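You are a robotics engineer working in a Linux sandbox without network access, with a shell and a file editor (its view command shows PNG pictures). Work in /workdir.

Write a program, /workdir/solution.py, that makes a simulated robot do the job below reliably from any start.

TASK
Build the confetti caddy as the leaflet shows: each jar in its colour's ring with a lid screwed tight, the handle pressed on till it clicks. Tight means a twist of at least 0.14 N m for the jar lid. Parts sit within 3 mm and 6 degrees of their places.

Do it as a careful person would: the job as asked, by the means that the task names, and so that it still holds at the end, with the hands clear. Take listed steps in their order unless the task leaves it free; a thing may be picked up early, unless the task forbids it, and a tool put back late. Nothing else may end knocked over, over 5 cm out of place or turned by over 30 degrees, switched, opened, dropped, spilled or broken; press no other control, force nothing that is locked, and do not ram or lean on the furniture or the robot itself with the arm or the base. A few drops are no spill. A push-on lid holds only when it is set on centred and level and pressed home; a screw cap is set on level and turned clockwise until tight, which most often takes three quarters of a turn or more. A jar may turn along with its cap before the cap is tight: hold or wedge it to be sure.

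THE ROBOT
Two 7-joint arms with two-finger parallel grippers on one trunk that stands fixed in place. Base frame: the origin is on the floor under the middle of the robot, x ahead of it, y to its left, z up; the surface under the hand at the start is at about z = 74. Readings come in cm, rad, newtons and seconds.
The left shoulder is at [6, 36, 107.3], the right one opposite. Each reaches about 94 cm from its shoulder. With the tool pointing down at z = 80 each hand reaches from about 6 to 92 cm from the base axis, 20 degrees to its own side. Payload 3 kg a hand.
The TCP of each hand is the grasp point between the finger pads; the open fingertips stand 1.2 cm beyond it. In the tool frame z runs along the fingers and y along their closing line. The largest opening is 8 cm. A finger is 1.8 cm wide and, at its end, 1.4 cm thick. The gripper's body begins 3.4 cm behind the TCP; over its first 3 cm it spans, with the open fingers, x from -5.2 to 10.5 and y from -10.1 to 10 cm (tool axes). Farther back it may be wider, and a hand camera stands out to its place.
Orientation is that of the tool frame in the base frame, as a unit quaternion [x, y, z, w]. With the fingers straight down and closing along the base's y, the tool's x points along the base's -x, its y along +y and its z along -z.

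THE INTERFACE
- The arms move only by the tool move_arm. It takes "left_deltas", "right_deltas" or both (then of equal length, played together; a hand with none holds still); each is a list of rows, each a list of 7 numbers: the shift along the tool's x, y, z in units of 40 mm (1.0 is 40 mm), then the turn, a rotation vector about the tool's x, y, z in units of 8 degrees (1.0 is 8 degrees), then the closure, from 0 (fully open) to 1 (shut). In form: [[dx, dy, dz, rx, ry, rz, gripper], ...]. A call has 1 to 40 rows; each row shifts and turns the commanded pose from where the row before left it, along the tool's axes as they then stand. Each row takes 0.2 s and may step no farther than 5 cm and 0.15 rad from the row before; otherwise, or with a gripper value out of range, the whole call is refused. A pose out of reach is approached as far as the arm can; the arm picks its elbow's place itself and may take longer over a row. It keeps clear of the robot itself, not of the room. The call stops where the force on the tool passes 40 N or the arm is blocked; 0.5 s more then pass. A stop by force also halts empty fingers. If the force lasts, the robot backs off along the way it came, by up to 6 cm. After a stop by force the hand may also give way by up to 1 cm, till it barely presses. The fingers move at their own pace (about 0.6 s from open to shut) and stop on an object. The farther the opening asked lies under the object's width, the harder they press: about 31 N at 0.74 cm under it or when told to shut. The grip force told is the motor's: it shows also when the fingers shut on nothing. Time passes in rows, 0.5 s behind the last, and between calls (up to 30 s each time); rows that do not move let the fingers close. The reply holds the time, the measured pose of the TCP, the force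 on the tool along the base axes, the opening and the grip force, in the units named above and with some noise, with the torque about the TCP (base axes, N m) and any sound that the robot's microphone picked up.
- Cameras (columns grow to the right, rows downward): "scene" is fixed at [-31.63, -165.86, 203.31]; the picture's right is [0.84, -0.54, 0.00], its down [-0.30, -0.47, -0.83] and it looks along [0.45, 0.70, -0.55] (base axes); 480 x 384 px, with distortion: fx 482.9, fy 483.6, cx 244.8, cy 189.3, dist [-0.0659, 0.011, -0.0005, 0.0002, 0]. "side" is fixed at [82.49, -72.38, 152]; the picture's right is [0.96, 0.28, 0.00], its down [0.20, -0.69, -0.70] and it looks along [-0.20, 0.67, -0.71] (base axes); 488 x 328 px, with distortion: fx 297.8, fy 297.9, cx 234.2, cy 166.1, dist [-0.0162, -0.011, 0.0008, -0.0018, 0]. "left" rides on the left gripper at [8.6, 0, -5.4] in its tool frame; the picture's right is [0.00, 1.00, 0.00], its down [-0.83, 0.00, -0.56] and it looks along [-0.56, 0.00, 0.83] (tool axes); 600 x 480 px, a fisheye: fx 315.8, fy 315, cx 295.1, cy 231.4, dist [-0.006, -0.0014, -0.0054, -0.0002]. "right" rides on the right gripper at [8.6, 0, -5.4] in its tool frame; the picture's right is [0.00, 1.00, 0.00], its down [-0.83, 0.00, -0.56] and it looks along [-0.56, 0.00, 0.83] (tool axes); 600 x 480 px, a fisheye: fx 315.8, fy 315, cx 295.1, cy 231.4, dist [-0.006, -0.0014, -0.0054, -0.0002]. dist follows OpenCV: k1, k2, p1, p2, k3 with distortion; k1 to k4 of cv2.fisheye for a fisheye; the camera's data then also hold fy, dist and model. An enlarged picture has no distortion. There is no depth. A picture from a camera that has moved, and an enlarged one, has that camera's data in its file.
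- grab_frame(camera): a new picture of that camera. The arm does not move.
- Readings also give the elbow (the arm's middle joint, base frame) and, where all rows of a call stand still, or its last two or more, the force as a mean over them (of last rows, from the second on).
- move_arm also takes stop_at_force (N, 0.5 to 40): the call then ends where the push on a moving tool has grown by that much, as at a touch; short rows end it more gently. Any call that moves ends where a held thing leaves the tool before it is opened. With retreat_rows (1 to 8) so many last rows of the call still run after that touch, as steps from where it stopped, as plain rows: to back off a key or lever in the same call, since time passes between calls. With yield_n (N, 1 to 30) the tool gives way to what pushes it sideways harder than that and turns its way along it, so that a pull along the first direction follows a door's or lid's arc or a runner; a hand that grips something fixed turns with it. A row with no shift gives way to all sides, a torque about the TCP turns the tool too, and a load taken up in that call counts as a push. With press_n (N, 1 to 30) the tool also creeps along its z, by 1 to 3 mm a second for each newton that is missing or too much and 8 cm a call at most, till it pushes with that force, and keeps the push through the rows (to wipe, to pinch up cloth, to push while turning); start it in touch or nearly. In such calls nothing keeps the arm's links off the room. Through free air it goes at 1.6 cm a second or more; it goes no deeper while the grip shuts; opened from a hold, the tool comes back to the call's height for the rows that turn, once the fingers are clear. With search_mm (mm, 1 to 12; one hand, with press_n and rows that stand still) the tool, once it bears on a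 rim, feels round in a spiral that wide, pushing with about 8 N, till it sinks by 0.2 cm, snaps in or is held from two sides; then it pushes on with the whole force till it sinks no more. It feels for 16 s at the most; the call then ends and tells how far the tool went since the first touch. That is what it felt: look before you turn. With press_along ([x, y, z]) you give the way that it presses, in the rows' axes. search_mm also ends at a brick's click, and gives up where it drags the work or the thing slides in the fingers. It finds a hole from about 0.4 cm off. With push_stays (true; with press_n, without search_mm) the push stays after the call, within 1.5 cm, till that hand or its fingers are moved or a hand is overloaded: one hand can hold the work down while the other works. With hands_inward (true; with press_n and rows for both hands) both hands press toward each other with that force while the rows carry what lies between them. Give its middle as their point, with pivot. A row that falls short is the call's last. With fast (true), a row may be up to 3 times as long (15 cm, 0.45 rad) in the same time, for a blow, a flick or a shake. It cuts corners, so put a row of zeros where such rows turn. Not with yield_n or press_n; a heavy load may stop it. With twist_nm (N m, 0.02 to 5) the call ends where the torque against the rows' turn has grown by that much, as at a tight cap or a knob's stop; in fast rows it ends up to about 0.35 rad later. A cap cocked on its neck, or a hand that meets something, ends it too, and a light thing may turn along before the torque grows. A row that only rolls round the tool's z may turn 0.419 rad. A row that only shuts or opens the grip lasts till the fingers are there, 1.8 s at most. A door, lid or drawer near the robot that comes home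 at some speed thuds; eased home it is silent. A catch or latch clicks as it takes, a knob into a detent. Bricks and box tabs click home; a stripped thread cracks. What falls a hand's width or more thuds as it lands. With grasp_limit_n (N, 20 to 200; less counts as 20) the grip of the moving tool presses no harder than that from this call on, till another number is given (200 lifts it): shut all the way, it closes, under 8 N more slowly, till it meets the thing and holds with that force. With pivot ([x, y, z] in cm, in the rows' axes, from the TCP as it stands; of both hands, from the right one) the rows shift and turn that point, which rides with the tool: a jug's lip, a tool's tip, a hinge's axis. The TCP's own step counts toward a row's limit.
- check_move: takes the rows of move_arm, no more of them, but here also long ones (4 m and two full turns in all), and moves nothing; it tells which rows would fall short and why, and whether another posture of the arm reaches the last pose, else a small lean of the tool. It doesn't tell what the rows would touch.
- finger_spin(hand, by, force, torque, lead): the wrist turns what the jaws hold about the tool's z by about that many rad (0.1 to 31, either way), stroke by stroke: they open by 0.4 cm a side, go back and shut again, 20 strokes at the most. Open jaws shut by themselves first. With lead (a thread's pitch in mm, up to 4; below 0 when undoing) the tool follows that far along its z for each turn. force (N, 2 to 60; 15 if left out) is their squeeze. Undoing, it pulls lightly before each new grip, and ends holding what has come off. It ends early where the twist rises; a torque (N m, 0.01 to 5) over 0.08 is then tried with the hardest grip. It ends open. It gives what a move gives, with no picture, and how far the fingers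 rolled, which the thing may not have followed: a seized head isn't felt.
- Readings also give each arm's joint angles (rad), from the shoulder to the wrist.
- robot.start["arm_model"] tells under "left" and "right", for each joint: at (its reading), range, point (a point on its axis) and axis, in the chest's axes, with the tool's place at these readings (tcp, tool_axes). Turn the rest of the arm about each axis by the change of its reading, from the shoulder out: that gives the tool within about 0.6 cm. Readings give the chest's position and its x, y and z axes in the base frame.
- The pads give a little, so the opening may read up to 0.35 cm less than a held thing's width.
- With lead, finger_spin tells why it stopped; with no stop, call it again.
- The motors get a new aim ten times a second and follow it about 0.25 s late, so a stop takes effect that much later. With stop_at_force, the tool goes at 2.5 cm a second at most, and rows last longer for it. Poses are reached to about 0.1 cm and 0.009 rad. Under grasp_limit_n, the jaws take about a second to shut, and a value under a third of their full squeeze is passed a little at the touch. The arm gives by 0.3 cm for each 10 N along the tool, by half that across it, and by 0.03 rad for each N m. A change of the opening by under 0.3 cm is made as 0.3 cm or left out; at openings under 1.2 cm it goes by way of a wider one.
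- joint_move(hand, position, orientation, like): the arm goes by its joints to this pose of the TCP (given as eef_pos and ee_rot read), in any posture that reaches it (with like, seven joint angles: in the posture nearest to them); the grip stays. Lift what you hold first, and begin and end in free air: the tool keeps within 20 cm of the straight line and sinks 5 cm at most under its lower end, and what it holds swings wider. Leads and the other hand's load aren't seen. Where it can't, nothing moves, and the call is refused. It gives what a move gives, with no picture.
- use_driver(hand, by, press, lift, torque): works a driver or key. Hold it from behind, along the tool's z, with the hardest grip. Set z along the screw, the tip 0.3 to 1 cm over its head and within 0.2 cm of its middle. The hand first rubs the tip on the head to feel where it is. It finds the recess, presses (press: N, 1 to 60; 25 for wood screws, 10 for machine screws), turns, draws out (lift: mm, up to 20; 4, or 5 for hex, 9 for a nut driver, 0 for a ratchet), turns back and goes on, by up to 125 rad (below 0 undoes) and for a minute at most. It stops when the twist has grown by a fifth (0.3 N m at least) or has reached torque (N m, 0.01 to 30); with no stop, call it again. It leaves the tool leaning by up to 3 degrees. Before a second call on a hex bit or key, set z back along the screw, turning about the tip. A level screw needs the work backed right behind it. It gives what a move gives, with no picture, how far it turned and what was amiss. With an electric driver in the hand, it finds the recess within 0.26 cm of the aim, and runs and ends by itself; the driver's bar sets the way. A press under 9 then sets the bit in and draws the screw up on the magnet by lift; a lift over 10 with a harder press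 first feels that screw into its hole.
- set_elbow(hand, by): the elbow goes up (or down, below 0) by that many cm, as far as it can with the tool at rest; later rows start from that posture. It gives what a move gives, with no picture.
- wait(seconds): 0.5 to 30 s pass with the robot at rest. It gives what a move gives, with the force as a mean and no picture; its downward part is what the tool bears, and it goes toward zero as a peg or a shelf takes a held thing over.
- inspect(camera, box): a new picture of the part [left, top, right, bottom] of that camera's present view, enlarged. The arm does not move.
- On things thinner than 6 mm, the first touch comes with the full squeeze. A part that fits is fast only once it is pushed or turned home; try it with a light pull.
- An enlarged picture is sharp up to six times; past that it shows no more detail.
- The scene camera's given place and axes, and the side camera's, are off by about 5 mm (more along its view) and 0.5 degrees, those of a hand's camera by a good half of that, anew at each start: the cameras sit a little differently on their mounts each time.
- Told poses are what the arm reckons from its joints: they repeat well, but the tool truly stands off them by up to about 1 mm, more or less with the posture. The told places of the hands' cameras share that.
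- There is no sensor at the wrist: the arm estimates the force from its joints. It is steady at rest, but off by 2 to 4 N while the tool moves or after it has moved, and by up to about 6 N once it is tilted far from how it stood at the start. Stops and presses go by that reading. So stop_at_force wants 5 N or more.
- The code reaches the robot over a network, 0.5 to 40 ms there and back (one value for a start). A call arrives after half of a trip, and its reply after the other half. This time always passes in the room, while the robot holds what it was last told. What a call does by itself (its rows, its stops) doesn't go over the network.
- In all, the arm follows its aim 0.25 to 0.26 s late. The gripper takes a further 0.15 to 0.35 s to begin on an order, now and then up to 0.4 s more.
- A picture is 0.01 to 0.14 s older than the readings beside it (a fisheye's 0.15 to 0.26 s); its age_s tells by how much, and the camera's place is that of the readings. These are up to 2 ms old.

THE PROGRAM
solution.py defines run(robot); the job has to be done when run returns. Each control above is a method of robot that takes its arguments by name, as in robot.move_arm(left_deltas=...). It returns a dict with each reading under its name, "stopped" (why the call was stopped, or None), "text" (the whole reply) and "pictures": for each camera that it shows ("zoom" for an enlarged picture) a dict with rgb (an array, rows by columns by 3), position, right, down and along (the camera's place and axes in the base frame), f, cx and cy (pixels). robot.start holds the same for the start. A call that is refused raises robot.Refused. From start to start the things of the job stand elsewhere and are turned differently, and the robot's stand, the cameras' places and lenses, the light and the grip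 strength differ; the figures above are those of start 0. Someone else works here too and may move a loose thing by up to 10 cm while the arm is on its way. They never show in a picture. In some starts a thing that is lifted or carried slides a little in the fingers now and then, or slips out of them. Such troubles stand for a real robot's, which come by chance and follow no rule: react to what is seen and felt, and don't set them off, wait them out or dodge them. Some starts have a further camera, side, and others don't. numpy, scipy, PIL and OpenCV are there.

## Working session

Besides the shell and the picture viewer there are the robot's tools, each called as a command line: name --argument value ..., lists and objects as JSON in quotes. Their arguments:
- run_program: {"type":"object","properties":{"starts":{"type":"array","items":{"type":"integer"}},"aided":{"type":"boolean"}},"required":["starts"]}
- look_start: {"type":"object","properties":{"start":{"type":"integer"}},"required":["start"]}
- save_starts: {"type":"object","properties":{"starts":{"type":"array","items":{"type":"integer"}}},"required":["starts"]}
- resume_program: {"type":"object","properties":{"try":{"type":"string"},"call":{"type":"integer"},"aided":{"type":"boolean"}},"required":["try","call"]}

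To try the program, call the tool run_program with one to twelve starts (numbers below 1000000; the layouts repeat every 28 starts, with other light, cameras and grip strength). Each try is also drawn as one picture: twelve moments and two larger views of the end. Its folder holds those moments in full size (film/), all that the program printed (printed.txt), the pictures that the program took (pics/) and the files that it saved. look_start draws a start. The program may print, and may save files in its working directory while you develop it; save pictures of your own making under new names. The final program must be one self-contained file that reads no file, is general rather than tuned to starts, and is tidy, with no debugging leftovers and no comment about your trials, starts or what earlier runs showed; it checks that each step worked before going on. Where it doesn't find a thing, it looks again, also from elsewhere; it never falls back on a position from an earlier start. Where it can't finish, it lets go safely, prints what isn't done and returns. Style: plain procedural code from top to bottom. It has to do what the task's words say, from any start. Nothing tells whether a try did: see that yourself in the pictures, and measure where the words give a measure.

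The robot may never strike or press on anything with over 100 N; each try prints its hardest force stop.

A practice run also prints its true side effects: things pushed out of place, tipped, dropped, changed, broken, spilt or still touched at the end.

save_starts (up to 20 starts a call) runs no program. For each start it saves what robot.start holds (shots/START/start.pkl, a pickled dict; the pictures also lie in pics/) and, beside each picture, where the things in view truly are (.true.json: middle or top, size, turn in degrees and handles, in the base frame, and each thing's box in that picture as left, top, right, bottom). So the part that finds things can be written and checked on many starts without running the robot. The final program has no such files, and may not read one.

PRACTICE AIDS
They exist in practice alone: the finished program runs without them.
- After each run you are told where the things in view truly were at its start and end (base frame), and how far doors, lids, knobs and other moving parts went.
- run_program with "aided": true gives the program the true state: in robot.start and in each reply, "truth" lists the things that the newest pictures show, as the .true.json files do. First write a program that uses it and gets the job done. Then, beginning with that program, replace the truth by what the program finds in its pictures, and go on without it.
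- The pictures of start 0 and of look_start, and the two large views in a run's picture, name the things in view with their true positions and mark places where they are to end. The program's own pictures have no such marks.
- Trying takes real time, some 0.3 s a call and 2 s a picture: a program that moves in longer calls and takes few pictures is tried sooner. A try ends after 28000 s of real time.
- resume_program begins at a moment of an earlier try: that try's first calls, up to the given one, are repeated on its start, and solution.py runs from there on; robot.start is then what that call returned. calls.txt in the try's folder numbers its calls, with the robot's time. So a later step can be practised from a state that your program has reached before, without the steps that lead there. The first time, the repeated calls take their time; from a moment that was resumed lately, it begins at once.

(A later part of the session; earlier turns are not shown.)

run_program --starts '[1,9,10,12,13,14,15,16]' --aided true

```text
start 1: the program ran to its end; ended at 2216 s after 1018 calls; force stops 0; side effects: none; picture: runs/032_start1/film.png
truly, at the start (base frame, cm): wooden pillar middle [60.9, 33.8, 77.5], turned -90.0 degrees; wooden pillar middle [60.9, 28.6, 77.5], turned -90.0 degrees; wooden pillar middle [60.9, 23.4, 77.5], turned -90.0 degrees; wooden pillar middle [59.9, 8.2, 77.2], turned -56.0 degrees; well plate middle [74.4, 25.0, 77.4], turned -90.0 degrees; white confetti jar middle [77.6, -33.7, 79.2], turned 0.0 degrees; gold confetti jar middle [52.9, -24.3, 79.2], turned -6.0 degrees; silver confetti jar middle [75.5, -25.9, 79.2], turned -168.0 degrees; pink confetti jar middle [69.8, -30.8, 79.2], turned -94.0 degrees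; blue confetti jar middle [87.7, -21.8, 77.2], turned 119.0 degrees; green confetti jar middle [68.1, -36.1, 79.2], turned -9.0 degrees; confetti scoop middle [53.6, 27.5, 80.0], turned -90.0 degrees; picker pen middle [53.6, 33.5, 80.4], turned -90.0 degrees; jar lid middle [47.9, -36.7, 75.2], turned 48.0 degrees; jar lid middle [53.6, -33.7, 75.5], turned 90.0 degrees; jar lid middle [53.6, -41.9, 75.5], turned 90.0 degrees
truly, at the end (base frame, cm): wooden pillar middle [64.4, 6.1, 78.1], turned 46.0 degrees; wooden pillar middle [64.3, -15.3, 78.1], turned 122.0 degrees; wooden pillar middle [73.4, 5.2, 78.1], turned -13.0 degrees; wooden pillar middle [73.3, -14.4, 78.1], turned -85.0 degrees; well plate middle [68.8, -4.6, 81.0], turned -91.0 degrees; white confetti jar middle [65.4, 1.7, 81.0], turned 10.0 degrees; gold confetti jar middle [67.0, -2.3, 82.8], turned -33.0 degrees; silver confetti jar middle [65.4, -10.7, 81.0], turned 147.0 degrees; pink confetti jar middle [72.4, 1.6, 81.0], turned 39.0 degrees; blue confetti jar middle [72.3, -4.5, 81.0], turned -106.0 degrees; green confetti jar middle [72.2, -10.7, 81.0], turned -20.0 degrees; confetti scoop middle [53.5, 27.5, 80.0], turned -90.0 degrees; picker pen middle [53.5, 33.5, 80.4], turned -90.0 degrees; jar lid middle [47.9, -36.7, 75.2], turned 47.0 degrees; jar lid middle [72.2, -10.7, 85.2], turned -70.0 degrees; jar lid middle [69.2, 0.5, 84.9], turned -37.0 degrees
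Looking again: the gold jar did not go home
Looking again: the fingers met something beside the white jar
Looking again: no part for the gold jar is in sight and in reach
Looking again: no part for the gold jar is in sight and in reach
Looking again: the pink jar did not go home
Looking again: no part for the gold jar is in sight and in reach
Not done: gold jar, pink lid, white lid, gold lid, silver lid, scoop, pen, handle
sim 2216 real 4239 calls 1018

start 9: the program ran to its end; ended at 1715 s after 875 calls; force stops 0; side effects: none; picture: runs/032_start9/film.png
truly, at the start (base frame, cm): wooden pillar middle [65.9, 38.8, 77.5], turned -90.0 degrees; wooden pillar middle [70.4, 27.3, 77.2], turned 136.0 degrees; wooden pillar middle [65.9, 28.4, 77.5], turned -90.0 degrees; wooden pillar middle [62.4, 23.0, 77.2], turned 163.0 degrees; well plate middle [79.4, 30.0, 77.4], turned -90.0 degrees; white confetti jar middle [82.6, -28.7, 79.2], turned 0.0 degrees; gold confetti jar middle [77.0, -15.8, 79.2], turned 86.0 degrees; silver confetti jar middle [85.0, -39.3, 79.2], turned 40.0 degrees; pink confetti jar middle [74.3, -33.2, 79.2], turned 145.0 degrees; blue confetti jar middle [62.3, -13.7, 79.2], turned 82.0 degrees; green confetti jar middle [76.5, -26.1, 79.2], turned -35.0 degrees; confetti scoop middle [58.6, 32.5, 80.0], turned -90.0 degrees; picker pen middle [58.6, 38.5, 80.4], turned -90.0 degrees; jar lid middle [53.0, -30.3, 75.2], turned 53.0 degrees; jar lid middle [59.3, -24.7, 75.5], turned -81.0 degrees; jar lid middle [58.8, -38.9, 75.5], turned 118.0 degrees
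truly, at the end (base frame, cm): wooden pillar middle [69.4, 11.3, 78.1], turned 8.0 degrees; wooden pillar middle [78.4, 10.3, 78.1], turned 151.0 degrees; wooden pillar middle [69.5, -10.2, 78.1], turned 1.0 degrees; wooden pillar middle [78.5, -9.3, 78.1], turned 73.0 degrees; well plate middle [74.0, 0.5, 81.0], turned -90.0 degrees; white confetti jar middle [70.5, 6.7, 81.0], turned 13.0 degrees; gold confetti jar middle [70.5, 0.5, 81.0], turned 24.0 degrees; silver confetti jar middle [70.7, -5.7, 81.0], turned -153.0 degrees; pink confetti jar middle [77.3, 6.7, 81.0], turned -117.0 degrees; blue confetti jar middle [77.4, 0.5, 81.0], turned 99.0 degrees; green confetti jar middle [77.4, -5.8, 81.0], turned -175.0 degrees; confetti scoop middle [73.9, 11.2, 80.8], turned 151.0 degrees; picker pen middle [74.0, -10.0, 81.2], turned -60.0 degrees; jar lid middle [70.7, -5.7, 85.2], turned 57.0 degrees; jar lid middle [77.3, 6.7, 85.2], turned 62.0 degrees; jar lid middle [70.5, 0.5, 85.2], turned -28.0 degrees
Looking again: the left arm did not get to its aim: stopped in row 9 (left hand): the held thing left the tool; the commanded pose is now the 
Looking again: the left arm did not get to its aim: stopped in row 15 (left hand): the held thing left the tool; the commanded pose is now the
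Looking again: the right arm did not get to its aim: it fell short
The caddy is built.
sim 1715 real 2455 calls 875

start 10: the program ran to its end; ended at 1669 s after 822 calls; force stops 0; side effects: none; picture: runs/032_start10/film.png
truly, at the start (base frame, cm): wooden pillar middle [50.9, 38.8, 77.5], turned -90.0 degrees; wooden pillar middle [54.7, 27.5, 77.2], turned -113.0 degrees; wooden pillar middle [48.2, 27.0, 77.2], turned -132.0 degrees; wooden pillar middle [41.1, 45.7, 76.4], turned -79.0 degrees; well plate middle [64.4, 30.0, 77.4], turned -90.0 degrees; white confetti jar middle [66.1, -23.2, 79.2], turned 86.0 degrees; gold confetti jar middle [46.8, -17.8, 79.2], turned -48.0 degrees; silver confetti jar middle [67.6, -36.9, 79.2], turned 0.0 degrees; pink confetti jar middle [55.1, -30.7, 79.2], turned -14.0 degrees; blue confetti jar middle [76.2, -21.4, 76.5], turned -89.0 degrees; green confetti jar middle [66.1, -31.3, 79.2], turned 88.0 degrees; confetti scoop middle [43.6, 32.5, 80.0], turned -90.0 degrees; picker pen middle [43.6, 38.5, 80.4], turned -90.0 degrees; jar lid middle [38.2, -22.0, 75.3], turned -5.0 degrees; jar lid middle [53.7, -38.9, 75.5], turned 108.0 degrees; jar lid middle [43.6, -36.9, 75.5], turned 90.0 degrees
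truly, at the end (base frame, cm): wooden pillar middle [54.3, -10.2, 78.1], turned 30.0 degrees; wooden pillar middle [63.3, -9.3, 78.1], turned -112.0 degrees; wooden pillar middle [63.4, 10.3, 78.1], turned -116.0 degrees; wooden pillar middle [54.4, 11.2, 78.1], turned -139.0 degrees; well plate middle [58.8, 0.5, 81.0], turned -91.0 degrees; white confetti jar middle [55.5, 6.8, 81.0], turned 72.0 degrees; gold confetti jar middle [55.5, 0.6, 81.0], turned -61.0 degrees; silver confetti jar middle [55.3, -5.7, 81.0], turned 108.0 degrees; pink confetti jar middle [62.3, 6.7, 81.0], turned -48.0 degrees; blue confetti jar middle [62.2, 0.5, 81.0], turned -100.0 degrees; green confetti jar middle [62.2, -5.6, 81.0], turned 123.0 degrees; confetti scoop middle [58.9, 11.1, 80.8], turned 149.0 degrees; picker pen middle [58.8, -10.1, 81.2], turned 180.0 degrees; jar lid middle [55.3, -5.7, 85.2], turned -165.0 degrees; jar lid middle [55.5, 0.6, 85.2], turned -8.0 degrees; jar lid middle [55.5, 6.8, 85.2], turned -56.0 degrees
Looking again: the blue jar did not stay where it was put
Looking again: the lid is not where it was
Looking again: the handle did not come along
The caddy is built.
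sim 1669 real 2367 calls 822

start 12: the program ran to its end; ended at 1486 s after 818 calls; force stops 0; side effects: none; picture: runs/032_start12/film.png
truly, at the start (base frame, cm): wooden pillar middle [60.9, 33.8, 77.5], turned -90.0 degrees; wooden pillar middle [60.9, 28.6, 77.5], turned -90.0 degrees; wooden pillar middle [58.5, 22.3, 77.2], turned 108.0 degrees; wooden pillar middle [84.8, -6.4, 74.8], turned -82.0 degrees; well plate middle [74.4, 25.0, 77.4], turned -90.0 degrees; white confetti jar middle [79.3, -33.1, 79.2], turned -141.0 degrees; gold confetti jar middle [54.6, -20.0, 79.2], turned 103.0 degrees; silver confetti jar middle [77.6, -41.9, 79.2], turned 0.0 degrees; pink confetti jar middle [68.4, -41.9, 79.2], turned -143.0 degrees; blue confetti jar middle [77.3, -21.4, 79.2], turned -1.0 degrees; green confetti jar middle [69.3, -31.8, 79.2], turned -142.0 degrees; confetti scoop middle [53.6, 27.5, 80.0], turned -90.0 degrees; picker pen middle [53.6, 33.5, 80.4], turned -90.0 degrees; jar lid middle [47.8, -36.7, 75.2], turned 134.0 degrees; jar lid middle [62.0, -34.8, 75.5], turned 88.0 degrees; jar lid middle [54.3, -40.0, 75.5], turned 24.0 degrees
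truly, at the end (base frame, cm): wooden pillar middle [64.4, -15.2, 78.1], turned -61.0 degrees; wooden pillar middle [73.3, 5.4, 78.1], turned 136.0 degrees; wooden pillar middle [73.4, -14.2, 78.1], turned 4.0 degrees; wooden pillar middle [64.3, 6.2, 78.1], turned 21.0 degrees; well plate middle [68.9, -4.4, 81.0], turned -90.0 degrees; white confetti jar middle [65.5, 1.6, 81.0], turned -146.0 degrees; gold confetti jar middle [65.5, -4.5, 81.0], turned 59.0 degrees; silver confetti jar middle [65.5, -10.6, 81.0], turned -45.0 degrees; pink confetti jar middle [72.2, 0.3, 83.4], turned 128.0 degrees; blue confetti jar middle [72.2, -4.4, 81.0], turned -46.0 degrees; green confetti jar middle [72.3, -10.6, 81.0], turned 172.0 degrees; confetti scoop middle [53.6, 27.5, 80.0], turned -90.0 degrees; picker pen middle [53.6, 33.5, 80.4], turned -90.0 degrees; jar lid middle [47.8, -36.7, 75.1], turned 134.0 degrees; jar lid middle [60.9, -34.4, 75.5], turned 89.0 degrees; jar lid middle [54.3, -40.0, 75.5], turned 24.0 degrees
Looking again: no part for the pillar 4 is in sight and in reach
Looking again: no part for the pillar 4 is in sight and in reach
Looking again: no part for the pillar 4 is in sight and in reach
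Looking again: no part for the pillar 4 is in sight and in reach
Looking again: the pink jar did not go home
Looking again: no part for the pink jar is in sight and in reach
Looking again: no part for the pink jar is in sight and in reach
Looking again: no part for the pink jar is in sight and in reach
Looking again: no part for the pink jar is in sight and in reach
Looking again: the lid is not where it was
Not done: pink jar, pink lid, blue lid, green lid, white lid, gold lid, silver lid, scoop, pen, handle
sim 1486 real 2266 calls 818

start 13: the program ran to its end; ended at 1462 s after 740 calls; force stops 0; side effects: none; picture: runs/032_start13/film.png
truly, at the start (base frame, cm): wooden pillar middle [55.9, 48.8, 77.5], turned -90.0 degrees; wooden pillar middle [55.9, 43.6, 77.5], turned -90.0 degrees; wooden pillar middle [55.9, 38.4, 77.5], turned -90.0 degrees; wooden pillar middle [46.6, 18.7, 77.2], turned -58.0 degrees; well plate middle [69.4, 40.0, 77.4], turned -90.0 degrees; white confetti jar middle [53.9, -12.8, 79.2], turned 132.0 degrees; gold confetti jar middle [74.3, -12.1, 79.2], turned -114.0 degrees; silver confetti jar middle [72.6, -26.9, 79.2], turned 0.0 degrees; pink confetti jar middle [64.4, -26.9, 79.2], turned 0.0 degrees; blue confetti jar middle [75.8, -5.1, 79.2], turned 131.0 degrees; green confetti jar middle [67.1, -18.7, 79.2], turned 2.0 degrees; confetti scoop middle [48.6, 42.5, 80.0], turned -90.0 degrees; picker pen middle [48.6, 48.5, 80.4], turned -90.0 degrees; jar lid middle [46.9, -8.3, 75.5], turned 170.0 degrees; jar lid middle [48.6, -18.7, 75.5], turned 90.0 degrees; jar lid middle [61.3, -19.8, 75.5], turned 22.0 degrees
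truly, at the end (base frame, cm): wooden pillar middle [59.3, 21.2, 78.1], turned 46.0 degrees; wooden pillar middle [59.4, -0.2, 78.1], turned 64.0 degrees; wooden pillar middle [68.3, 20.3, 78.1], turned -10.0 degrees; wooden pillar middle [68.4, 0.7, 78.1], turned -58.0 degrees; well plate middle [63.9, 10.5, 81.0], turned -90.0 degrees; white confetti jar middle [60.5, 16.6, 81.0], turned -76.0 degrees; gold confetti jar middle [60.5, 10.4, 81.0], turned -32.0 degrees; silver confetti jar middle [60.4, 4.4, 81.0], turned -80.0 degrees; pink confetti jar middle [67.2, 16.7, 81.0], turned -154.0 degrees; blue confetti jar middle [67.2, 10.4, 81.0], turned -145.0 degrees; green confetti jar middle [67.3, 4.4, 81.0], turned -83.0 degrees; confetti scoop middle [63.9, 21.1, 80.8], turned 150.0 degrees; picker pen middle [63.8, -0.2, 81.2], turned -179.0 degrees; jar lid middle [67.2, 10.4, 85.2], turned 14.0 degrees; jar lid middle [60.5, 16.6, 85.2], turned -57.0 degrees; jar lid middle [67.3, 4.4, 85.2], turned 176.0 degrees
Looking again: the pillar is not where it was
Looking again: the pillar did not stay where it was put
The caddy is built.
sim 1462 real 2118 calls 740

start 14: the program ran to its end; ended at 1409 s after 708 calls; force stops 0; side effects: none; picture: runs/032_start14/film.png
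truly, at the start (base frame, cm): wooden pillar middle [55.9, 33.8, 77.5], turned -90.0 degrees; wooden pillar middle [55.9, 28.6, 77.5], turned -90.0 degrees; wooden pillar middle [59.6, 25.5, 77.2], turned 68.0 degrees; wooden pillar middle [74.2, 1.2, 77.2], turned 91.0 degrees; well plate middle [69.4, 25.0, 77.4], turned -90.0 degrees; white confetti jar middle [72.6, -33.7, 79.2], turned 0.0 degrees; gold confetti jar middle [64.5, -22.9, 79.2], turned 71.0 degrees; silver confetti jar middle [72.6, -41.9, 79.2], turned 0.0 degrees; pink confetti jar middle [64.4, -41.9, 79.2], turned 0.0 degrees; blue confetti jar middle [72.6, -25.5, 79.2], turned 0.0 degrees; green confetti jar middle [62.1, -35.5, 79.2], turned -34.0 degrees; confetti scoop middle [48.6, 27.5, 80.0], turned -90.0 degrees; picker pen middle [48.6, 33.5, 80.4], turned -90.0 degrees; jar lid middle [45.7, -24.4, 75.5], turned 55.0 degrees; jar lid middle [50.8, -31.7, 75.5], turned -34.0 degrees; jar lid middle [48.6, -44.7, 75.5], turned 126.0 degrees
truly, at the end (base frame, cm): wooden pillar middle [59.5, 6.2, 78.1], turned 45.0 degrees; wooden pillar middle [59.3, -15.2, 78.1], turned 119.0 degrees; wooden pillar middle [68.5, 5.2, 78.1], turned 114.0 degrees; wooden pillar middle [68.3, -14.4, 78.1], turned 151.0 degrees; well plate middle [63.9, -4.6, 81.0], turned -91.0 degrees; white confetti jar middle [60.7, 1.7, 81.0], turned -10.0 degrees; gold confetti jar middle [60.5, -4.4, 81.0], turned 140.0 degrees; silver confetti jar middle [60.4, -10.7, 81.0], turned 59.0 degrees; pink confetti jar middle [67.5, 1.6, 81.0], turned 2.0 degrees; blue confetti jar middle [67.3, -4.6, 81.0], turned -109.0 degrees; green confetti jar middle [67.3, -10.8, 81.0], turned 26.0 degrees; confetti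 scoop middle [64.0, 6.0, 80.8], turned 149.0 degrees; picker pen middle [63.8, -15.2, 81.2], turned 179.0 degrees; jar lid middle [67.3, -4.6, 85.2], turned -36.0 degrees; jar lid middle [60.7, 1.7, 85.2], turned 167.0 degrees; jar lid middle [60.4, -10.7, 85.2], turned -56.0 degrees
Looking again: the lid is not where it was
The caddy is built.
sim 1409 real 1983 calls 708

start 15: the program ran to its end; ended at 1405 s after 734 calls; force stops 0; side effects: none; picture: runs/032_start15/film.png
truly, at the start (base frame, cm): wooden pillar middle [60.9, 43.8, 77.5], turned -90.0 degrees; wooden pillar middle [60.9, 38.6, 77.5], turned -90.0 degrees; wooden pillar middle [57.3, 32.4, 77.2], turned 65.0 degrees; wooden pillar middle [81.0, 19.2, 77.2], turned -148.0 degrees; well plate middle [74.4, 35.0, 77.4], turned -90.0 degrees; white confetti jar middle [73.1, -13.2, 79.2], turned -30.0 degrees; gold confetti jar middle [81.0, -13.0, 79.2], turned -178.0 degrees; silver confetti jar middle [77.6, -31.9, 79.2], turned 0.0 degrees; pink confetti jar middle [69.0, -28.1, 79.2], turned -10.0 degrees; blue confetti jar middle [57.1, -9.5, 79.2], turned -6.0 degrees; green confetti jar middle [67.0, -21.2, 79.2], turned -14.0 degrees; confetti scoop middle [53.6, 37.5, 80.0], turned -90.0 degrees; picker pen middle [53.6, 43.5, 80.4], turned -90.0 degrees; jar lid middle [48.2, -23.5, 75.3], turned -17.0 degrees; jar lid middle [54.7, -22.8, 75.5], turned -170.0 degrees; jar lid middle [53.6, -31.9, 75.5], turned 90.0 degrees
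truly, at the end (base frame, cm): wooden pillar middle [64.5, 16.3, 78.1], turned 45.0 degrees; wooden pillar middle [64.5, -5.2, 78.1], turned -104.0 degrees; wooden pillar middle [73.5, 15.3, 78.1], turned 80.0 degrees; wooden pillar middle [73.5, -4.3, 78.1], turned -162.0 degrees; well plate middle [68.9, 5.6, 81.0], turned -90.0 degrees; white confetti jar middle [65.6, 11.8, 81.0], turned -70.0 degrees; gold confetti jar middle [65.5, 5.6, 81.0], turned -8.0 degrees; silver confetti jar middle [65.5, -0.7, 81.0], turned -175.0 degrees; pink confetti jar middle [72.4, 11.8, 81.0], turned -170.0 degrees; blue confetti jar middle [72.3, 5.6, 81.0], turned 86.0 degrees; green confetti jar middle [72.3, -0.6, 81.0], turned 33.0 degrees; confetti scoop middle [68.9, 16.2, 80.8], turned 150.0 degrees; picker pen middle [69.0, -5.0, 81.2], turned 180.0 degrees; jar lid middle [65.5, -0.7, 85.2], turned -169.0 degrees; jar lid middle [72.4, 11.8, 85.2], turned 75.0 degrees; jar lid middle [65.6, 11.8, 85.2], turned -52.0 degrees
Looking again: the right arm did not get to its aim: stopped in row 9 (right hand): the held thing left the tool; the commanded pose is now the
Looking again: the right arm did not get to its aim: it fell short
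Looking again: the right arm did not get to its aim: it fell short
Looking again: the right arm did not get to its aim: it fell short
Looking again: the right arm did not get to its aim: it fell short
Looking again: the right arm did not get to its aim: it fell short
Looking again: the right arm did not get to its aim: it fell short
Not done: handle
sim 1405 real 2029 calls 734

start 16: the program ran to its end; ended at 1485 s after 760 calls; force stops 0; side effects: none; picture: runs/032_start16/film.png
truly, at the start (base frame, cm): wooden pillar middle [55.9, 28.8, 77.5], turned -90.0 degrees; wooden pillar middle [60.3, 17.6, 77.2], turned 75.0 degrees; wooden pillar middle [52.8, 18.8, 77.2], turned 110.0 degrees; wooden pillar middle [50.3, 13.8, 77.2], turned 176.0 degrees; well plate middle [69.4, 20.0, 77.4], turned -90.0 degrees; white confetti jar middle [71.6, -46.6, 79.2], turned -179.0 degrees; gold confetti jar middle [68.9, -26.0, 79.2], turned 165.0 degrees; silver confetti jar middle [46.5, -32.0, 79.2], turned 68.0 degrees; pink confetti jar middle [65.3, -48.5, 79.2], turned -38.0 degrees; blue confetti jar middle [75.7, -24.8, 79.2], turned -179.0 degrees; green confetti jar middle [61.5, -41.0, 79.2], turned -79.0 degrees; confetti scoop middle [48.6, 22.5, 80.0], turned -90.0 degrees; picker pen middle [48.6, 28.5, 80.4], turned -90.0 degrees; jar lid middle [40.4, -24.3, 74.7], turned 9.0 degrees; jar lid middle [48.6, -38.7, 75.5], turned 90.0 degrees; jar lid middle [50.7, -48.3, 75.5], turned -97.0 degrees
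truly, at the end (base frame, cm): wooden pillar middle [59.5, 1.2, 78.1], turned 46.0 degrees; wooden pillar middle [68.4, 0.3, 78.1], turned 77.0 degrees; wooden pillar middle [59.5, -20.2, 78.1], turned 124.0 degrees; wooden pillar middle [68.5, -19.3, 78.1], turned 85.0 degrees; well plate middle [64.0, -9.5, 81.0], turned -90.0 degrees; white confetti jar middle [60.7, -3.2, 81.0], turned -179.0 degrees; gold confetti jar middle [60.5, -9.5, 81.0], turned 178.0 degrees; silver confetti jar middle [60.5, -15.7, 81.0], turned 127.0 degrees; pink confetti jar middle [67.5, -3.3, 81.0], turned -28.0 degrees; blue confetti jar middle [67.4, -9.6, 81.0], turned 138.0 degrees; green confetti jar middle [67.4, -15.7, 81.0], turned -97.0 degrees; confetti scoop middle [63.9, 1.1, 80.8], turned 150.0 degrees; picker pen middle [63.9, -20.1, 81.2], turned -29.0 degrees; jar lid middle [67.4, -15.7, 85.2], turned 79.0 degrees; jar lid middle [60.7, -3.2, 85.2], turned -75.0 degrees; jar lid middle [60.5, -9.5, 85.2], turned 49.0 degrees
Looking again: the right arm did not get to its aim: stopped in row 29 (right hand): the held thing left the tool; the commanded pose is now th
The caddy is built.
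sim 1485 real 2139 calls 760
```

```bash
cd /workdir && cat tmp/notes.py tmp/sum.py tmp/dev.py | head -150; python tmp/sum.py 032 1 12 15
```

```text
import sys,pickle,numpy as np
from scipy.spatial.transform import Rotation
np.set_printoptions(precision=2,suppress=True,linewidth=200)
d=sys.argv[1]; lo,hi=(int(sys.argv[2]),int(sys.argv[3])) if len(sys.argv)>3 else (0,10**9); tags=sys.argv[4].split(',') if len(sys.argv)>4 else None
N=pickle.load(open('runs/%s/notes.pkl'%d,'rb'))
ang=lambda a,b: np.degrees(np.arccos(np.clip(a[:,2]@b[:,2],-1,1)))
desc=lambda R:'%d/%d'%(np.degrees(np.arccos(min(1,-R[2,2]))),np.degrees(np.arctan2(-R[1,0],-R[0,0])))
def tru(n,p):
    T=[np.array(c) for _,c,*_ in n.get('truth') or [] if c is not None]
    if not T: return ''
    c=min(T,key=lambda c:np.linalg.norm(c-p)); return ' err%s'%(p-c) if np.linalg.norm(p-c)<1.5 else ''
for n in N:
    t=n['tag']
    if not lo<=n['call']<=hi or (tags and t not in tags) or (not tags and t=='move' and not n['stopped']): continue
    if t=='move': s='%s %s %s'%({h:(n['tools'][h][0]-n['ends'][h][0]).round(2).tolist() for h in n['ends']},{k:v for k,v in n['options'].items() if k!='press_along'},(n['stopped'] or '')[:90])
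    elif t=='survey': s=str(n['scene']['base'][0])+' '+' '.join(p['name'][:6]+('*' if p['seat'] else '') for p in n['parts'])
    elif t=='way': w=n['way']; s='%s %s cost %.1f %s>%s to %s arc %d h%.1f'%(n['name'],w['hand'],w['cost'],desc(w['take']),desc(w['give']),w['stop'].get('name'),len(w['arc']),-w['grasp'][0]@w['grasp'][1][:,2])
    elif t in('refit','hold','mark','helper','caddy'): s='%s d%s %.1f° q%.2f seen%.2f pic%d%s'%(n['kind'],n['pose'][0]-n['before'][0],ang(n['pose'][1],n['before'][1]),n['quality'],n.get('seen',1),n['picture'],tru(n,n['pose'][0]))+(' %s'%np.array(n['all']) if 'all' in n else '')
    elif t=='neighbour': s='%s q%.2f'%(n['kind'],n['quality'])
    elif t in('touch','search'): s='%s left %.2f'%(n['name'],n['left'])
    elif t=='seated': s='%s d%s %.1f°%s'%(n['name'],n['pose'][0]-n['seat'][0],ang(n['pose'][1],n['seat'][1]),tru(n,n['seat'][0]))
    else: s=' '.join('%s=%s'%(k,np.round(v,2) if isinstance(v,float) else str(v)[:300]) for k,v in n.items() if k not in('tag','time','call','picture','truth'))
    print(n['call'],'%ds'%n['time'],t,s)
# sum.py RUNPREFIX : one short account per start
import sys,glob,pickle,re,numpy as np
for d in sorted(glob.glob('runs/%s_start*'%sys.argv[1]),key=lambda d:int(d.split('start')[1])):
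    if len(sys.argv)>2 and d.split('start')[1] not in sys.argv[2:]: continue
    try: N=pickle.load(open(d+'/notes.pkl','rb'))
    except Exception as e: print(d,e); continue
    out=[]; k=0
    for n in N:
        if n['tag']=='done': k+=1; last=n['name']
        if n['tag']=='trouble': out.append('\n    c%d after %d: %s'%(n['call'],k,n['text'][:110]))
        if n['tag']=='survey' and len(n['parts'])+sum(p['kind']=='closed jar' for p in n['parts'])<20: out.append('\n    c%d survey has %d'%(n['call'],len(n['parts'])+sum(p['kind']=='closed jar' for p in n['parts'])))
        if n['tag']=='move' and 'passed its limit' in (n['stopped'] or ''): out.append('\n    c%d %s'%(n['call'],re.sub(r'\(the readings.*?\)|; the comm.*','',n['stopped'])[15:120]))
        if n['tag']=='move' and 'heard' in n['text'] and 'snap' not in n['text']: out.append('\n    c%d %s'%(n['call'],re.search('heard.*',n['text'])[0]))
    S=[n for n in N if n['tag']=='search']
    print(d[5:],'done',k,'searches',len(S),'time %d'%N[-1]['time'],open(d+'/printed.txt').read().strip().split('\n')[-2][:90],*out)
import sys,glob,json,numpy as np,cv2,time
from scipy.spatial.transform import Rotation
np.set_printoptions(precision=3,suppress=True,linewidth=200)
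def loadp(path):
    c=json.load(open(path[:-4]+'.json')); c['dist']=np.array(c.get('dist',[])); c['rgb']=cv2.imread(path)[:,:,::-1].copy(); return c
def save(p,rgb): cv2.imwrite(p,np.ascontiguousarray(np.clip(rgb,0,255).astype(np.uint8)[:,:,::-1]))
def grid(ims,cols,size=None):
    if size: ims=[cv2.resize(i,size,interpolation=cv2.INTER_CUBIC) for i in ims]
    ims=list(ims)
    while len(ims)%cols: ims.append(ims[0]*0)
    return np.vstack([np.hstack(ims[i:i+cols]) for i in range(0,len(ims),cols)])
UP=np.array([0.,0,1]); HANDS=('left','right')
def turn(v): return Rotation.from_rotvec(v).as_matrix()
def unit(v): return v/(np.linalg.norm(v,axis=-1,keepdims=True)+1e-12)
def overlay(v,items,c=None,rad=None,size=500,flip=True):
    im=np.float32(v['rgb']); k=size/max(im.shape[:2]); o=np.zeros(2)
    if c is not None:
        u=project(v,np.array(c,float)); r=rad/np.linalg.norm(c-v['eye'])*v['f'][0]; k=size/2/r; o=u-r
    im=cv2.warpAffine(im,np.array([[k,0,-k*o[0]],[0,k,-k*o[1]]],float),(size,size),flags=cv2.INTER_CUBIC)
    for kind,ps in items:
        for u in (project(v,edges(kind,ps,v,.15)[0])-o)*k:
            if abs(u).max()<5000: cv2.circle(im,tuple(int(x*16) for x in u),13,(0,255,0) if kind!='jar' else (255,0,0),-1,cv2.LINE_AA,4)
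    return im[::-1,::-1].copy() if flip else im
def load_src(*names):
    for f in sorted(glob.glob('src/*.py')):
        if not names or any(n in f for n in names): exec(compile(open(f).read(),f,'exec'),globals())
def survey017(d):
    L=json.load(open(d+'log.json')); scene.clear(); parts.clear(); mounts.update(left=np.zeros(6),right=np.zeros(6))
    W=[make_view(loadp(f),'left' if 'left' in f else 'right',8) for f in sorted(glob.glob(d+'pics/*_left.png')+glob.glob(d+'pics/*_right.png'))]
    Z=[make_view(loadp(f),HANDS[i//3],8) for i,f in enumerate(sorted(glob.glob(d+'pics/*zoom.png')))]
    return L['truth'],W,Z
import pickle,os
def survey(d,cache=True):
    L=json.load(open(d+'log.json')); scene.clear(); parts.clear(); mounts.update(left=np.zeros(6),right=np.zeros(6))
    W=[make_view(loadp(f),'left' if 'left' in f else 'right',8) for f in sorted(glob.glob(d+'pics/*_left.png')+glob.glob(d+'pics/*_right.png'))]
    zs=sorted(glob.glob(d+'pics/*zoom.png'))
    Z=[make_view(loadp(f),HANDS[i//3],8) for i,f in enumerate(zs[-6:])]
    X=[make_view(loadp(f),'right',8) for f in zs[:-6]]
    if cache and os.path.exists(d+'cal.pkl'):
        m,base,mat=pickle.load(open(d+'cal.pkl','rb')); mounts.update(m)
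    else:
        mat,s=find_slab('mat',W[4:6],np.array([65,0]),45,75,np.radians(np.arange(-12,13,2)))
        base,s2=find_slab('base',W[4:6],mat[0],17,44,np.radians(np.arange(-12,13,2)))
        base=lock_on('base',base,W[4:8],2,.25,turn(np.arange(-.3,.31,.02)[:,None]*UP))
        base,n=calibrate(W[2:]+Z,base); base,n=calibrate(W[2:]+Z,base)
        mat=lock_on('mat',(mat[0],base[1]),W[2:10],2,.25); mat=fit('mat',mat,W[2:10],[1,1,0,0,0,.01])
        pickle.dump((dict(mounts),base,mat),open(d+'cal.pkl','wb'))
    for v in W+Z+X: apply_mount(v)
    scene.update(base=base,mat=mat); scene['first mat']=mat
    return L['truth'],W,Z,X
SURVEYS=sorted(glob.glob('runs/01[78]_start*/'),key=lambda d:int(d.split('start')[1][:-1]))
def why(part,pose,n=4,ways=None):
    blocks=obstacles(part); res=[]
    for way in ways or grasps(part['kind']):
        P,Rs=tool_choices(pose,way['grasp']); pts,needs=hand_points(opening(part['kind'],pose,way))
        for hand in HANDS:
            be,_=shortfalls(hand,P,Rs,blocks)
            for a in np.flatnonzero(be<3):
                pl=P[a]+pts@Rs[a].T; sp=distances(pl,blocks)-needs; i=sp.argmin()
                res.append((min(sp[i],-be[a]),hand,way,Rs[a],be[a],sp[i],pts[i],pl[i]))
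    for m,hand,w,R,be,sp,pt,pl in sorted(res,key=lambda r:-r[0])[:n]:
        j=np.argmin([distances(pl,[b]) for b in blocks]); g=w['grasp']
        print('   %.2f %s h%.1f w%.1f+%.1f pen %.1f tilt %d yaw %d beyond %.1f spare %.2f pt %s'%(m,hand,-(g[0]-UP*.25)@g[1][:,2],w['width'],w['play'],w['penalty'],np.degrees(np.arccos(min(1,-R[2,2]))),np.degrees(np.arctan2(-R[1,0],-R[0,0])),be,sp,pt.round(1)),'obst',(blocks[j,:2]-scene['base'][0][:2]).round(1),blocks[j,6])
desc=lambda R:'%d/%d'%(np.degrees(np.arccos(min(1,-R[2,2]))),np.degrees(np.arctan2(-R[1,0],-R[0,0])))
def way_text(w): return w and '%s %.1f %s>%s to %s h%.1f w%.1f+%.1f'%(w['hand'],w['cost'],desc(w['take']),desc(w['give']),w['stop'].get('name') or ('up' if w['stop']['pose'][1][2,2]>.9 else 'lie'),-(w['grasp'][0]-.25*UP)@w['grasp'][1][:,2],w['width'],w['play'])
def notes(d): return pickle.load(open('runs/%s/notes.pkl'%d,'rb'))
def pics(d): return [f for f in sorted(glob.glob('runs/%s/pics/*.png'%d)) if not os.path.basename(f).startswith('000_')]
def picture(d,i,hand=None,width=8):
    f=pics(d)[i-1]; return make_view(loadp(f),hand or ('left' if 'left' in f else 'right'),width)
def replay_survey(d,k=0):
    n=[n for n in notes(d) if n['tag']=='survey'][k]; scene.clear(); scene.update(n['scene']); scene.setdefault('first mat',[m for m in notes(d) if m['tag']=='survey'][0]['scene']['mat']); mounts.update(n['mounts']); parts[:]=n['parts']
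    return n,[picture(d,i) for i in range(n['picture']-n.get('views',12)+1,n['picture']+1)]
LOG=[]
def note(*a,**k): pass
def any_view(d,i,N,width=None):
    f=pics(d)[i-1]; pic=loadp(f); tools={}; widths=dict(left=8,right=8); import re
    c=min([m['call'] for m in N if m.get('picture',0)>=i] or [10**9])
    for n in N:
        if n['tag']=='move' and n['call']<=c:
            tools.update(n['tools']); widths={h:float(re.search(h+'_gripper_width: (.*)',n['text'])[1]) for h in HANDS}
    hand='left' if 'left' in f else 'right' if 'right' in f else min(tools,key=lambda h:np.linalg.norm(tools[h][0]+tools[h][1]@CAMERA_PLACE-pic['position']))
    return make_view(pic,hand,width or widths[hand])
032_start1 done 17 searches 15 time 2216 Not done: gold jar, pink lid, white lid, gold lid, silver lid, scoop, pen, handle 
    c588 after 15: the gold jar did not go home 
    c669 survey has 19 
    c678 after 15: the fingers met something beside the white jar 
    c740 survey has 19 
    c740 after 15: no part for the gold jar is in sight and in reach 
    c805 survey has 19 
    c825 after 16: no part for the gold jar is in sight and in reach 
    c892 survey has 19 
    c921 after 16: the pink jar did not go home 
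    c991 survey has 19 
    c1012 after 17: no part for the gold jar is in sight and in reach
032_start12 done 11 searches 9 time 1485 Not done: pink jar, pink lid, blue lid, green lid, white lid, gold lid, silver lid, scoop, 
    c109 after 3: no part for the pillar 4 is in sight and in reach 
    c135 after 3: no part for the pillar 4 is in sight and in reach 
    c161 after 3: no part for the pillar 4 is in sight and in reach 
    c190 after 3: no part for the pillar 4 is in sight and in reach 
    c460 after 11: the pink jar did not go home 
    c541 survey has 19 
    c541 after 11: no part for the pink jar is in sight and in reach 
    c603 survey has 19 
    c603 after 11: no part for the pink jar is in sight and in reach 
    c669 survey has 19 
    c669 after 11: no part for the pink jar is in sight and in reach 
    c739 survey has 19 
    c739 after 11: no part for the pink jar is in sight and in reach 
    c806 survey has 19 
    c811 after 11: the lid is not where it was
032_start15 done 19 searches 2 time 1405 Not done: handle 
    c396 heard: thud 
    c396 after 13: the right arm did not get to its aim: stopped in row 9 (right hand): the held thing left the tool; the command 
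    c687 after 19: the right arm did not get to its aim: it fell short 
    c695 after 19: the right arm did not get to its aim: it fell short 
    c703 after 19: the right arm did not get to its aim: it fell short 
    c711 after 19: the right arm did not get to its aim: it fell short 
    c719 after 19: the right arm did not get to its aim: it fell short 
    c727 after 19: the right arm did not get to its aim: it fell short
```

View /workdir/runs/032_start1/film.png

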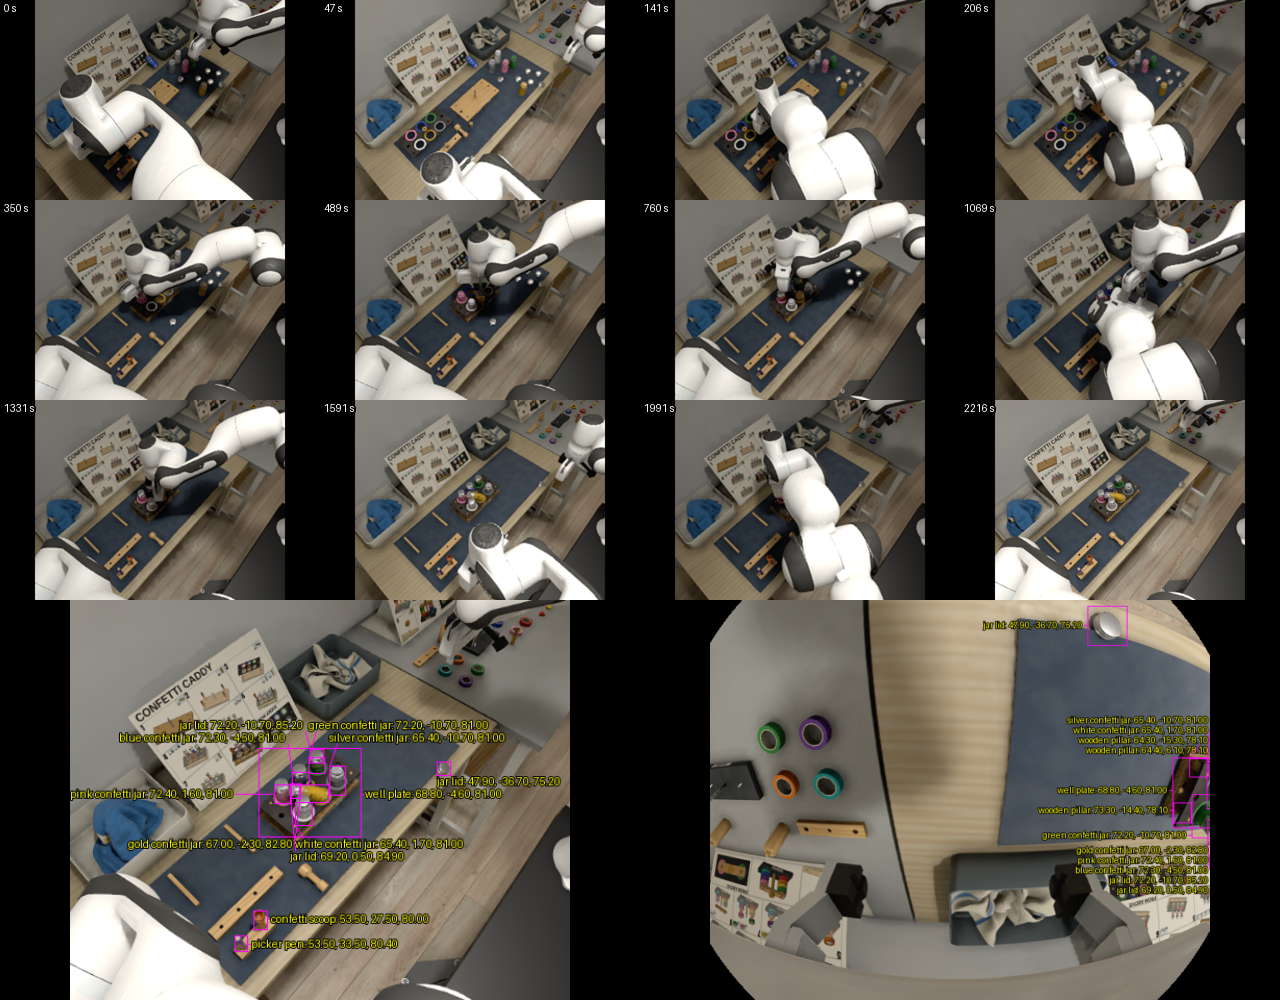

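```bash
cd /workdir && python tmp/notes.py 032_start1 540 602 | cut -c1-220; echo; python tmp/notes.py 032_start1 900 930 | cut -c1-200; echo; python tmp/notes.py 032_start12 440 475 | cut -c1-220
```

```text
541 1124s hold lid d[0. 0. 0.] 0.0° q0.63 seen0.79 pic184 err[-0.    0.04  0.01] [0.63 0.61 0.62 0.76]
542 1124s caddy plate d[ 0.04  0.12 -0.02] 0.0° q0.94 seen0.40 pic185 err[ 0.09  0.2  -0.83]
542 1124s mark jar d[-0.04 -0.06  0.  ] 0.0° q0.62 seen0.92 pic185 err[ 0.05  0.16 -0.03]
544 1128s move {'right': [0.12, -0.01, 1.08]} {'stop_at_force': 7} stopped in row 10 (right hand): the force on the tool changed by as much as was asked; the
544 1128s touch gold lid left 0.48
546 1131s move {'right': [0.05, 0.03, 0.65]} {'stop_at_force': 7} stopped in row 4 (right hand): the force on the tool changed by as much as was asked; the 
546 1131s search gold lid left 0.05
547 1138s stroke stroke=4.4 drop=0.23
549 1142s hold closed jar d[ 0.01  0.04 -0.02] 0.7° q0.66 seen0.92 pic186 err[-0.08  0.15  0.09] [0.6  0.66 0.66 0.48]
551 1146s hold closed jar d[0.07 0.   0.03] 0.1° q0.72 seen0.92 pic187 err[-0.03  0.07  0.12] [0.62 0.72 0.72 0.72]
554 1154s hold closed jar d[ 0.07 -0.13 -0.1 ] 0.5° q0.76 seen1.00 pic188 err[-0.06 -0.08  0.02] [0.46 0.76 0.71 0.71]
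560 1187s spin text=], [0.0, 1.0, 0.0], [0.0, 0.0, 1.0]]
fingers rolled: 2.339
strokes: 3
stopped: the twist at the wrist rose to the torque asked for stopped=the twist at the wrist rose to the torque asked for
562 1191s spun name=gold jar
566 1195s hold closed jar d[-0.05 -0.01  0.02] 0.8° q0.69 seen0.78 pic190 err[ 0.1  -0.08  0.12] [0.52 0.69 0.73 0.62]
566 1195s spun name=gold jar
573 1212s hold closed jar d[-0.06  0.07 -0.04] 0.5° q0.64 seen0.90 pic191 err[-0.03 -0.01  0.09] [0.54 0.64 0.6  0.48]
574 1212s caddy plate d[-0.09 -0.08  0.01] 0.0° q0.91 seen0.38 pic192 err[ 0.    0.12 -0.82]
574 1212s mark ring d[0.02 0.01 0.  ] 0.0° q0.96 seen0.60 pic192
576 1216s move {'right': [0.07, -0.03, 4.22]} {'stop_at_force': 7} stopped in row 10 (right hand): the force on the tool changed by as much as was asked; the
576 1216s touch gold jar left 3.62
579 1236s move {'right': [-0.06, 0.03, 4.13]} {'stop_at_force': 7} stopped in row 5 (right hand): the force on the tool changed by as much as was asked; the 
579 1236s search gold jar left 3.53
582 1257s move {'right': [0.01, -0.01, 3.98]} {'stop_at_force': 7} stopped in row 6 (right hand): the force on the tool changed by as much as was asked; the 
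582 1257s search gold jar left 3.38
585 1277s move {'right': [0.04, -0.04, 3.86]} {'stop_at_force': 7} stopped in row 5 (right hand): the force on the tool changed by as much as was asked; the 
585 1277s search gold jar left 3.26
588 1298s move {'right': [-0.05, -0.04, 3.88]} {'stop_at_force': 7} stopped in row 6 (right hand): the force on the tool changed by as much as was asked; the 
588 1298s search gold jar left 3.28
588 1298s trouble text=the gold jar did not go home
594 1307s hold closed jar d[0. 0. 0.] 0.0° q0.37 seen0.90 pic193 err[ 0.27  0.37 -0.25] [0.37 0.35 0.54 0.5 ]
595 1307s caddy plate d[-0.08 -0.15 -0.01] 0.0° q0.83 seen0.35 pic194 err[ 0.02  0.07 -0.83]
595 1307s mark ring d[-0.03  0.01  0.  ] 0.0° q0.89 seen0.60 pic194
597 1312s move {'right': [0.03, 0.01, 3.9]} {'stop_at_force': 7} stopped in row 11 (right hand): the force on the tool changed by as much as was asked; the
597 1312s touch gold jar left 3.30
600 1332s move {'right': [-0.05, -0.1, 3.96]} {'stop_at_force': 7} stopped in row 6 (right hand): the force on the tool changed by as much as was asked; the 
600 1332s search gold jar left 3.36

904 1988s hold closed jar d[-0.    0.03  0.02] 0.1° q0.43 seen0.87 pic352 err[ 0.31  0.11 -0.03] [0.42 0.43 0.43 0.5 ]
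906 1990s hold closed jar d[0. 0. 0.] 0.0° q0.37 seen0.88 pic353 err[0.28 0.13 0.02] [0.37 0.41 0.46 0.47]
907 1990s caddy plate d[ 0.08  0.   -0.05] 0.0° q0.54 seen0.45 pic354 err[ 0.16  0.1  -0.81]
907 1990s mark ring d[0.01 0.01 0.  ] 0.0° q0.45 seen0.60 pic354
909 1995s move {'left': [0.04, -0.04, 4.08]} {'stop_at_force': 7} stopped in row 11 (left hand): the force on the tool changed by as much as was asked; the 
909 1995s touch pink jar left 3.48
912 2016s move {'left': [0.03, 0.07, 3.75]} {'stop_at_force': 7} stopped in row 7 (left hand): the force on the tool changed by as much as was asked; the c
912 2016s search pink jar left 3.15
915 2020s move {'left': [0.02, -0.01, 3.7]} {'stop_at_force': 7} stopped in row 5 (left hand): the force on the tool changed by as much as was asked; the c
915 2020s search pink jar left 3.10
918 2025s move {'left': [-0.03, -0.01, 3.71]} {'stop_at_force': 7} stopped in row 6 (left hand): the force on the tool changed by as much as was asked; the c
918 2025s search pink jar left 3.11
921 2030s move {'left': [0.0, 0.03, 3.68]} {'stop_at_force': 7} stopped in row 6 (left hand): the force on the tool changed by as much as was asked; the c
921 2030s search pink jar left 3.08
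921 2030s trouble text=the pink jar did not go home
927 2036s hold closed jar d[0. 0. 0.] 0.0° q0.32 seen0.89 pic355 err[ 0.24  0.14 -0.4 ] [0.32 0.34 0.44 0.47]
929 2043s move {'left': [-0.02, -0.01, 0.31]} {'stop_at_force': 7} stopped in row 24 (left hand): the force on the tool changed by as much as was asked; the 
929 2043s touch None left -0.29

445 865s hold closed jar d[-1.82 -0.03 -1.99] 20.5° q0.49 seen0.85 pic171 [0.19 0.32 0.35 0.49]
446 865s caddy plate d[-0.13  0.07  0.02] 0.0° q0.80 seen0.33 pic172 err[-0.01  0.12 -0.75]
446 865s mark ring d[-0.08 -0.02  0.  ] 0.0° q0.51 seen0.21 pic172
448 871s move {'right': [0.05, -0.06, 3.3]} {'stop_at_force': 7} stopped in row 15 (right hand): the force on the tool changed by as much as was asked; the
448 871s touch pink jar left 2.70
451 876s move {'right': [0.08, 0.01, 3.28]} {'stop_at_force': 7} stopped in row 6 (right hand): the force on the tool changed by as much as was asked; the 
451 876s search pink jar left 2.68
454 881s move {'right': [0.0, -0.01, 3.25]} {'stop_at_force': 7} stopped in row 7 (right hand): the force on the tool changed by as much as was asked; the 
454 881s search pink jar left 2.65
457 885s move {'right': [0.02, 0.01, 3.21]} {'stop_at_force': 7} stopped in row 6 (right hand): the force on the tool changed by as much as was asked; the 
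457 885s search pink jar left 2.61
460 890s move {'right': [0.07, -0.02, 3.2]} {'stop_at_force': 7} stopped in row 6 (right hand): the force on the tool changed by as much as was asked; the 
460 890s search pink jar left 2.60
460 890s trouble text=the pink jar did not go home
466 901s hold closed jar d[0. 0. 0.] 0.0° q0.42 seen1.00 pic173 [0.42 0.46 0.46 0.43]
467 901s caddy plate d[-0.05 -0.01  0.03] 0.0° q0.33 seen0.21 pic174 err[-0.05  0.12 -0.72]
467 901s mark ring d[ 0.01 -0.06 -0.  ] 0.0° q0.70 seen0.23 pic174
469 908s move {'right': [-0.01, 0.07, 1.48]} {'stop_at_force': 7} stopped in row 24 (right hand): the force on the tool changed by as much as was asked; the
469 908s touch pink jar left 0.88
472 913s move {'right': [-0.02, -0.05, 1.33]} {'stop_at_force': 7} stopped in row 5 (right hand): the force on the tool changed by as much as was asked; the 
472 913s search pink jar left 0.73
475 917s move {'right': [-0.01, 0.02, 1.33]} {'stop_at_force': 7} stopped in row 5 (right hand): the force on the tool changed by as much as was asked; the 
475 917s search pink jar left 0.73
```

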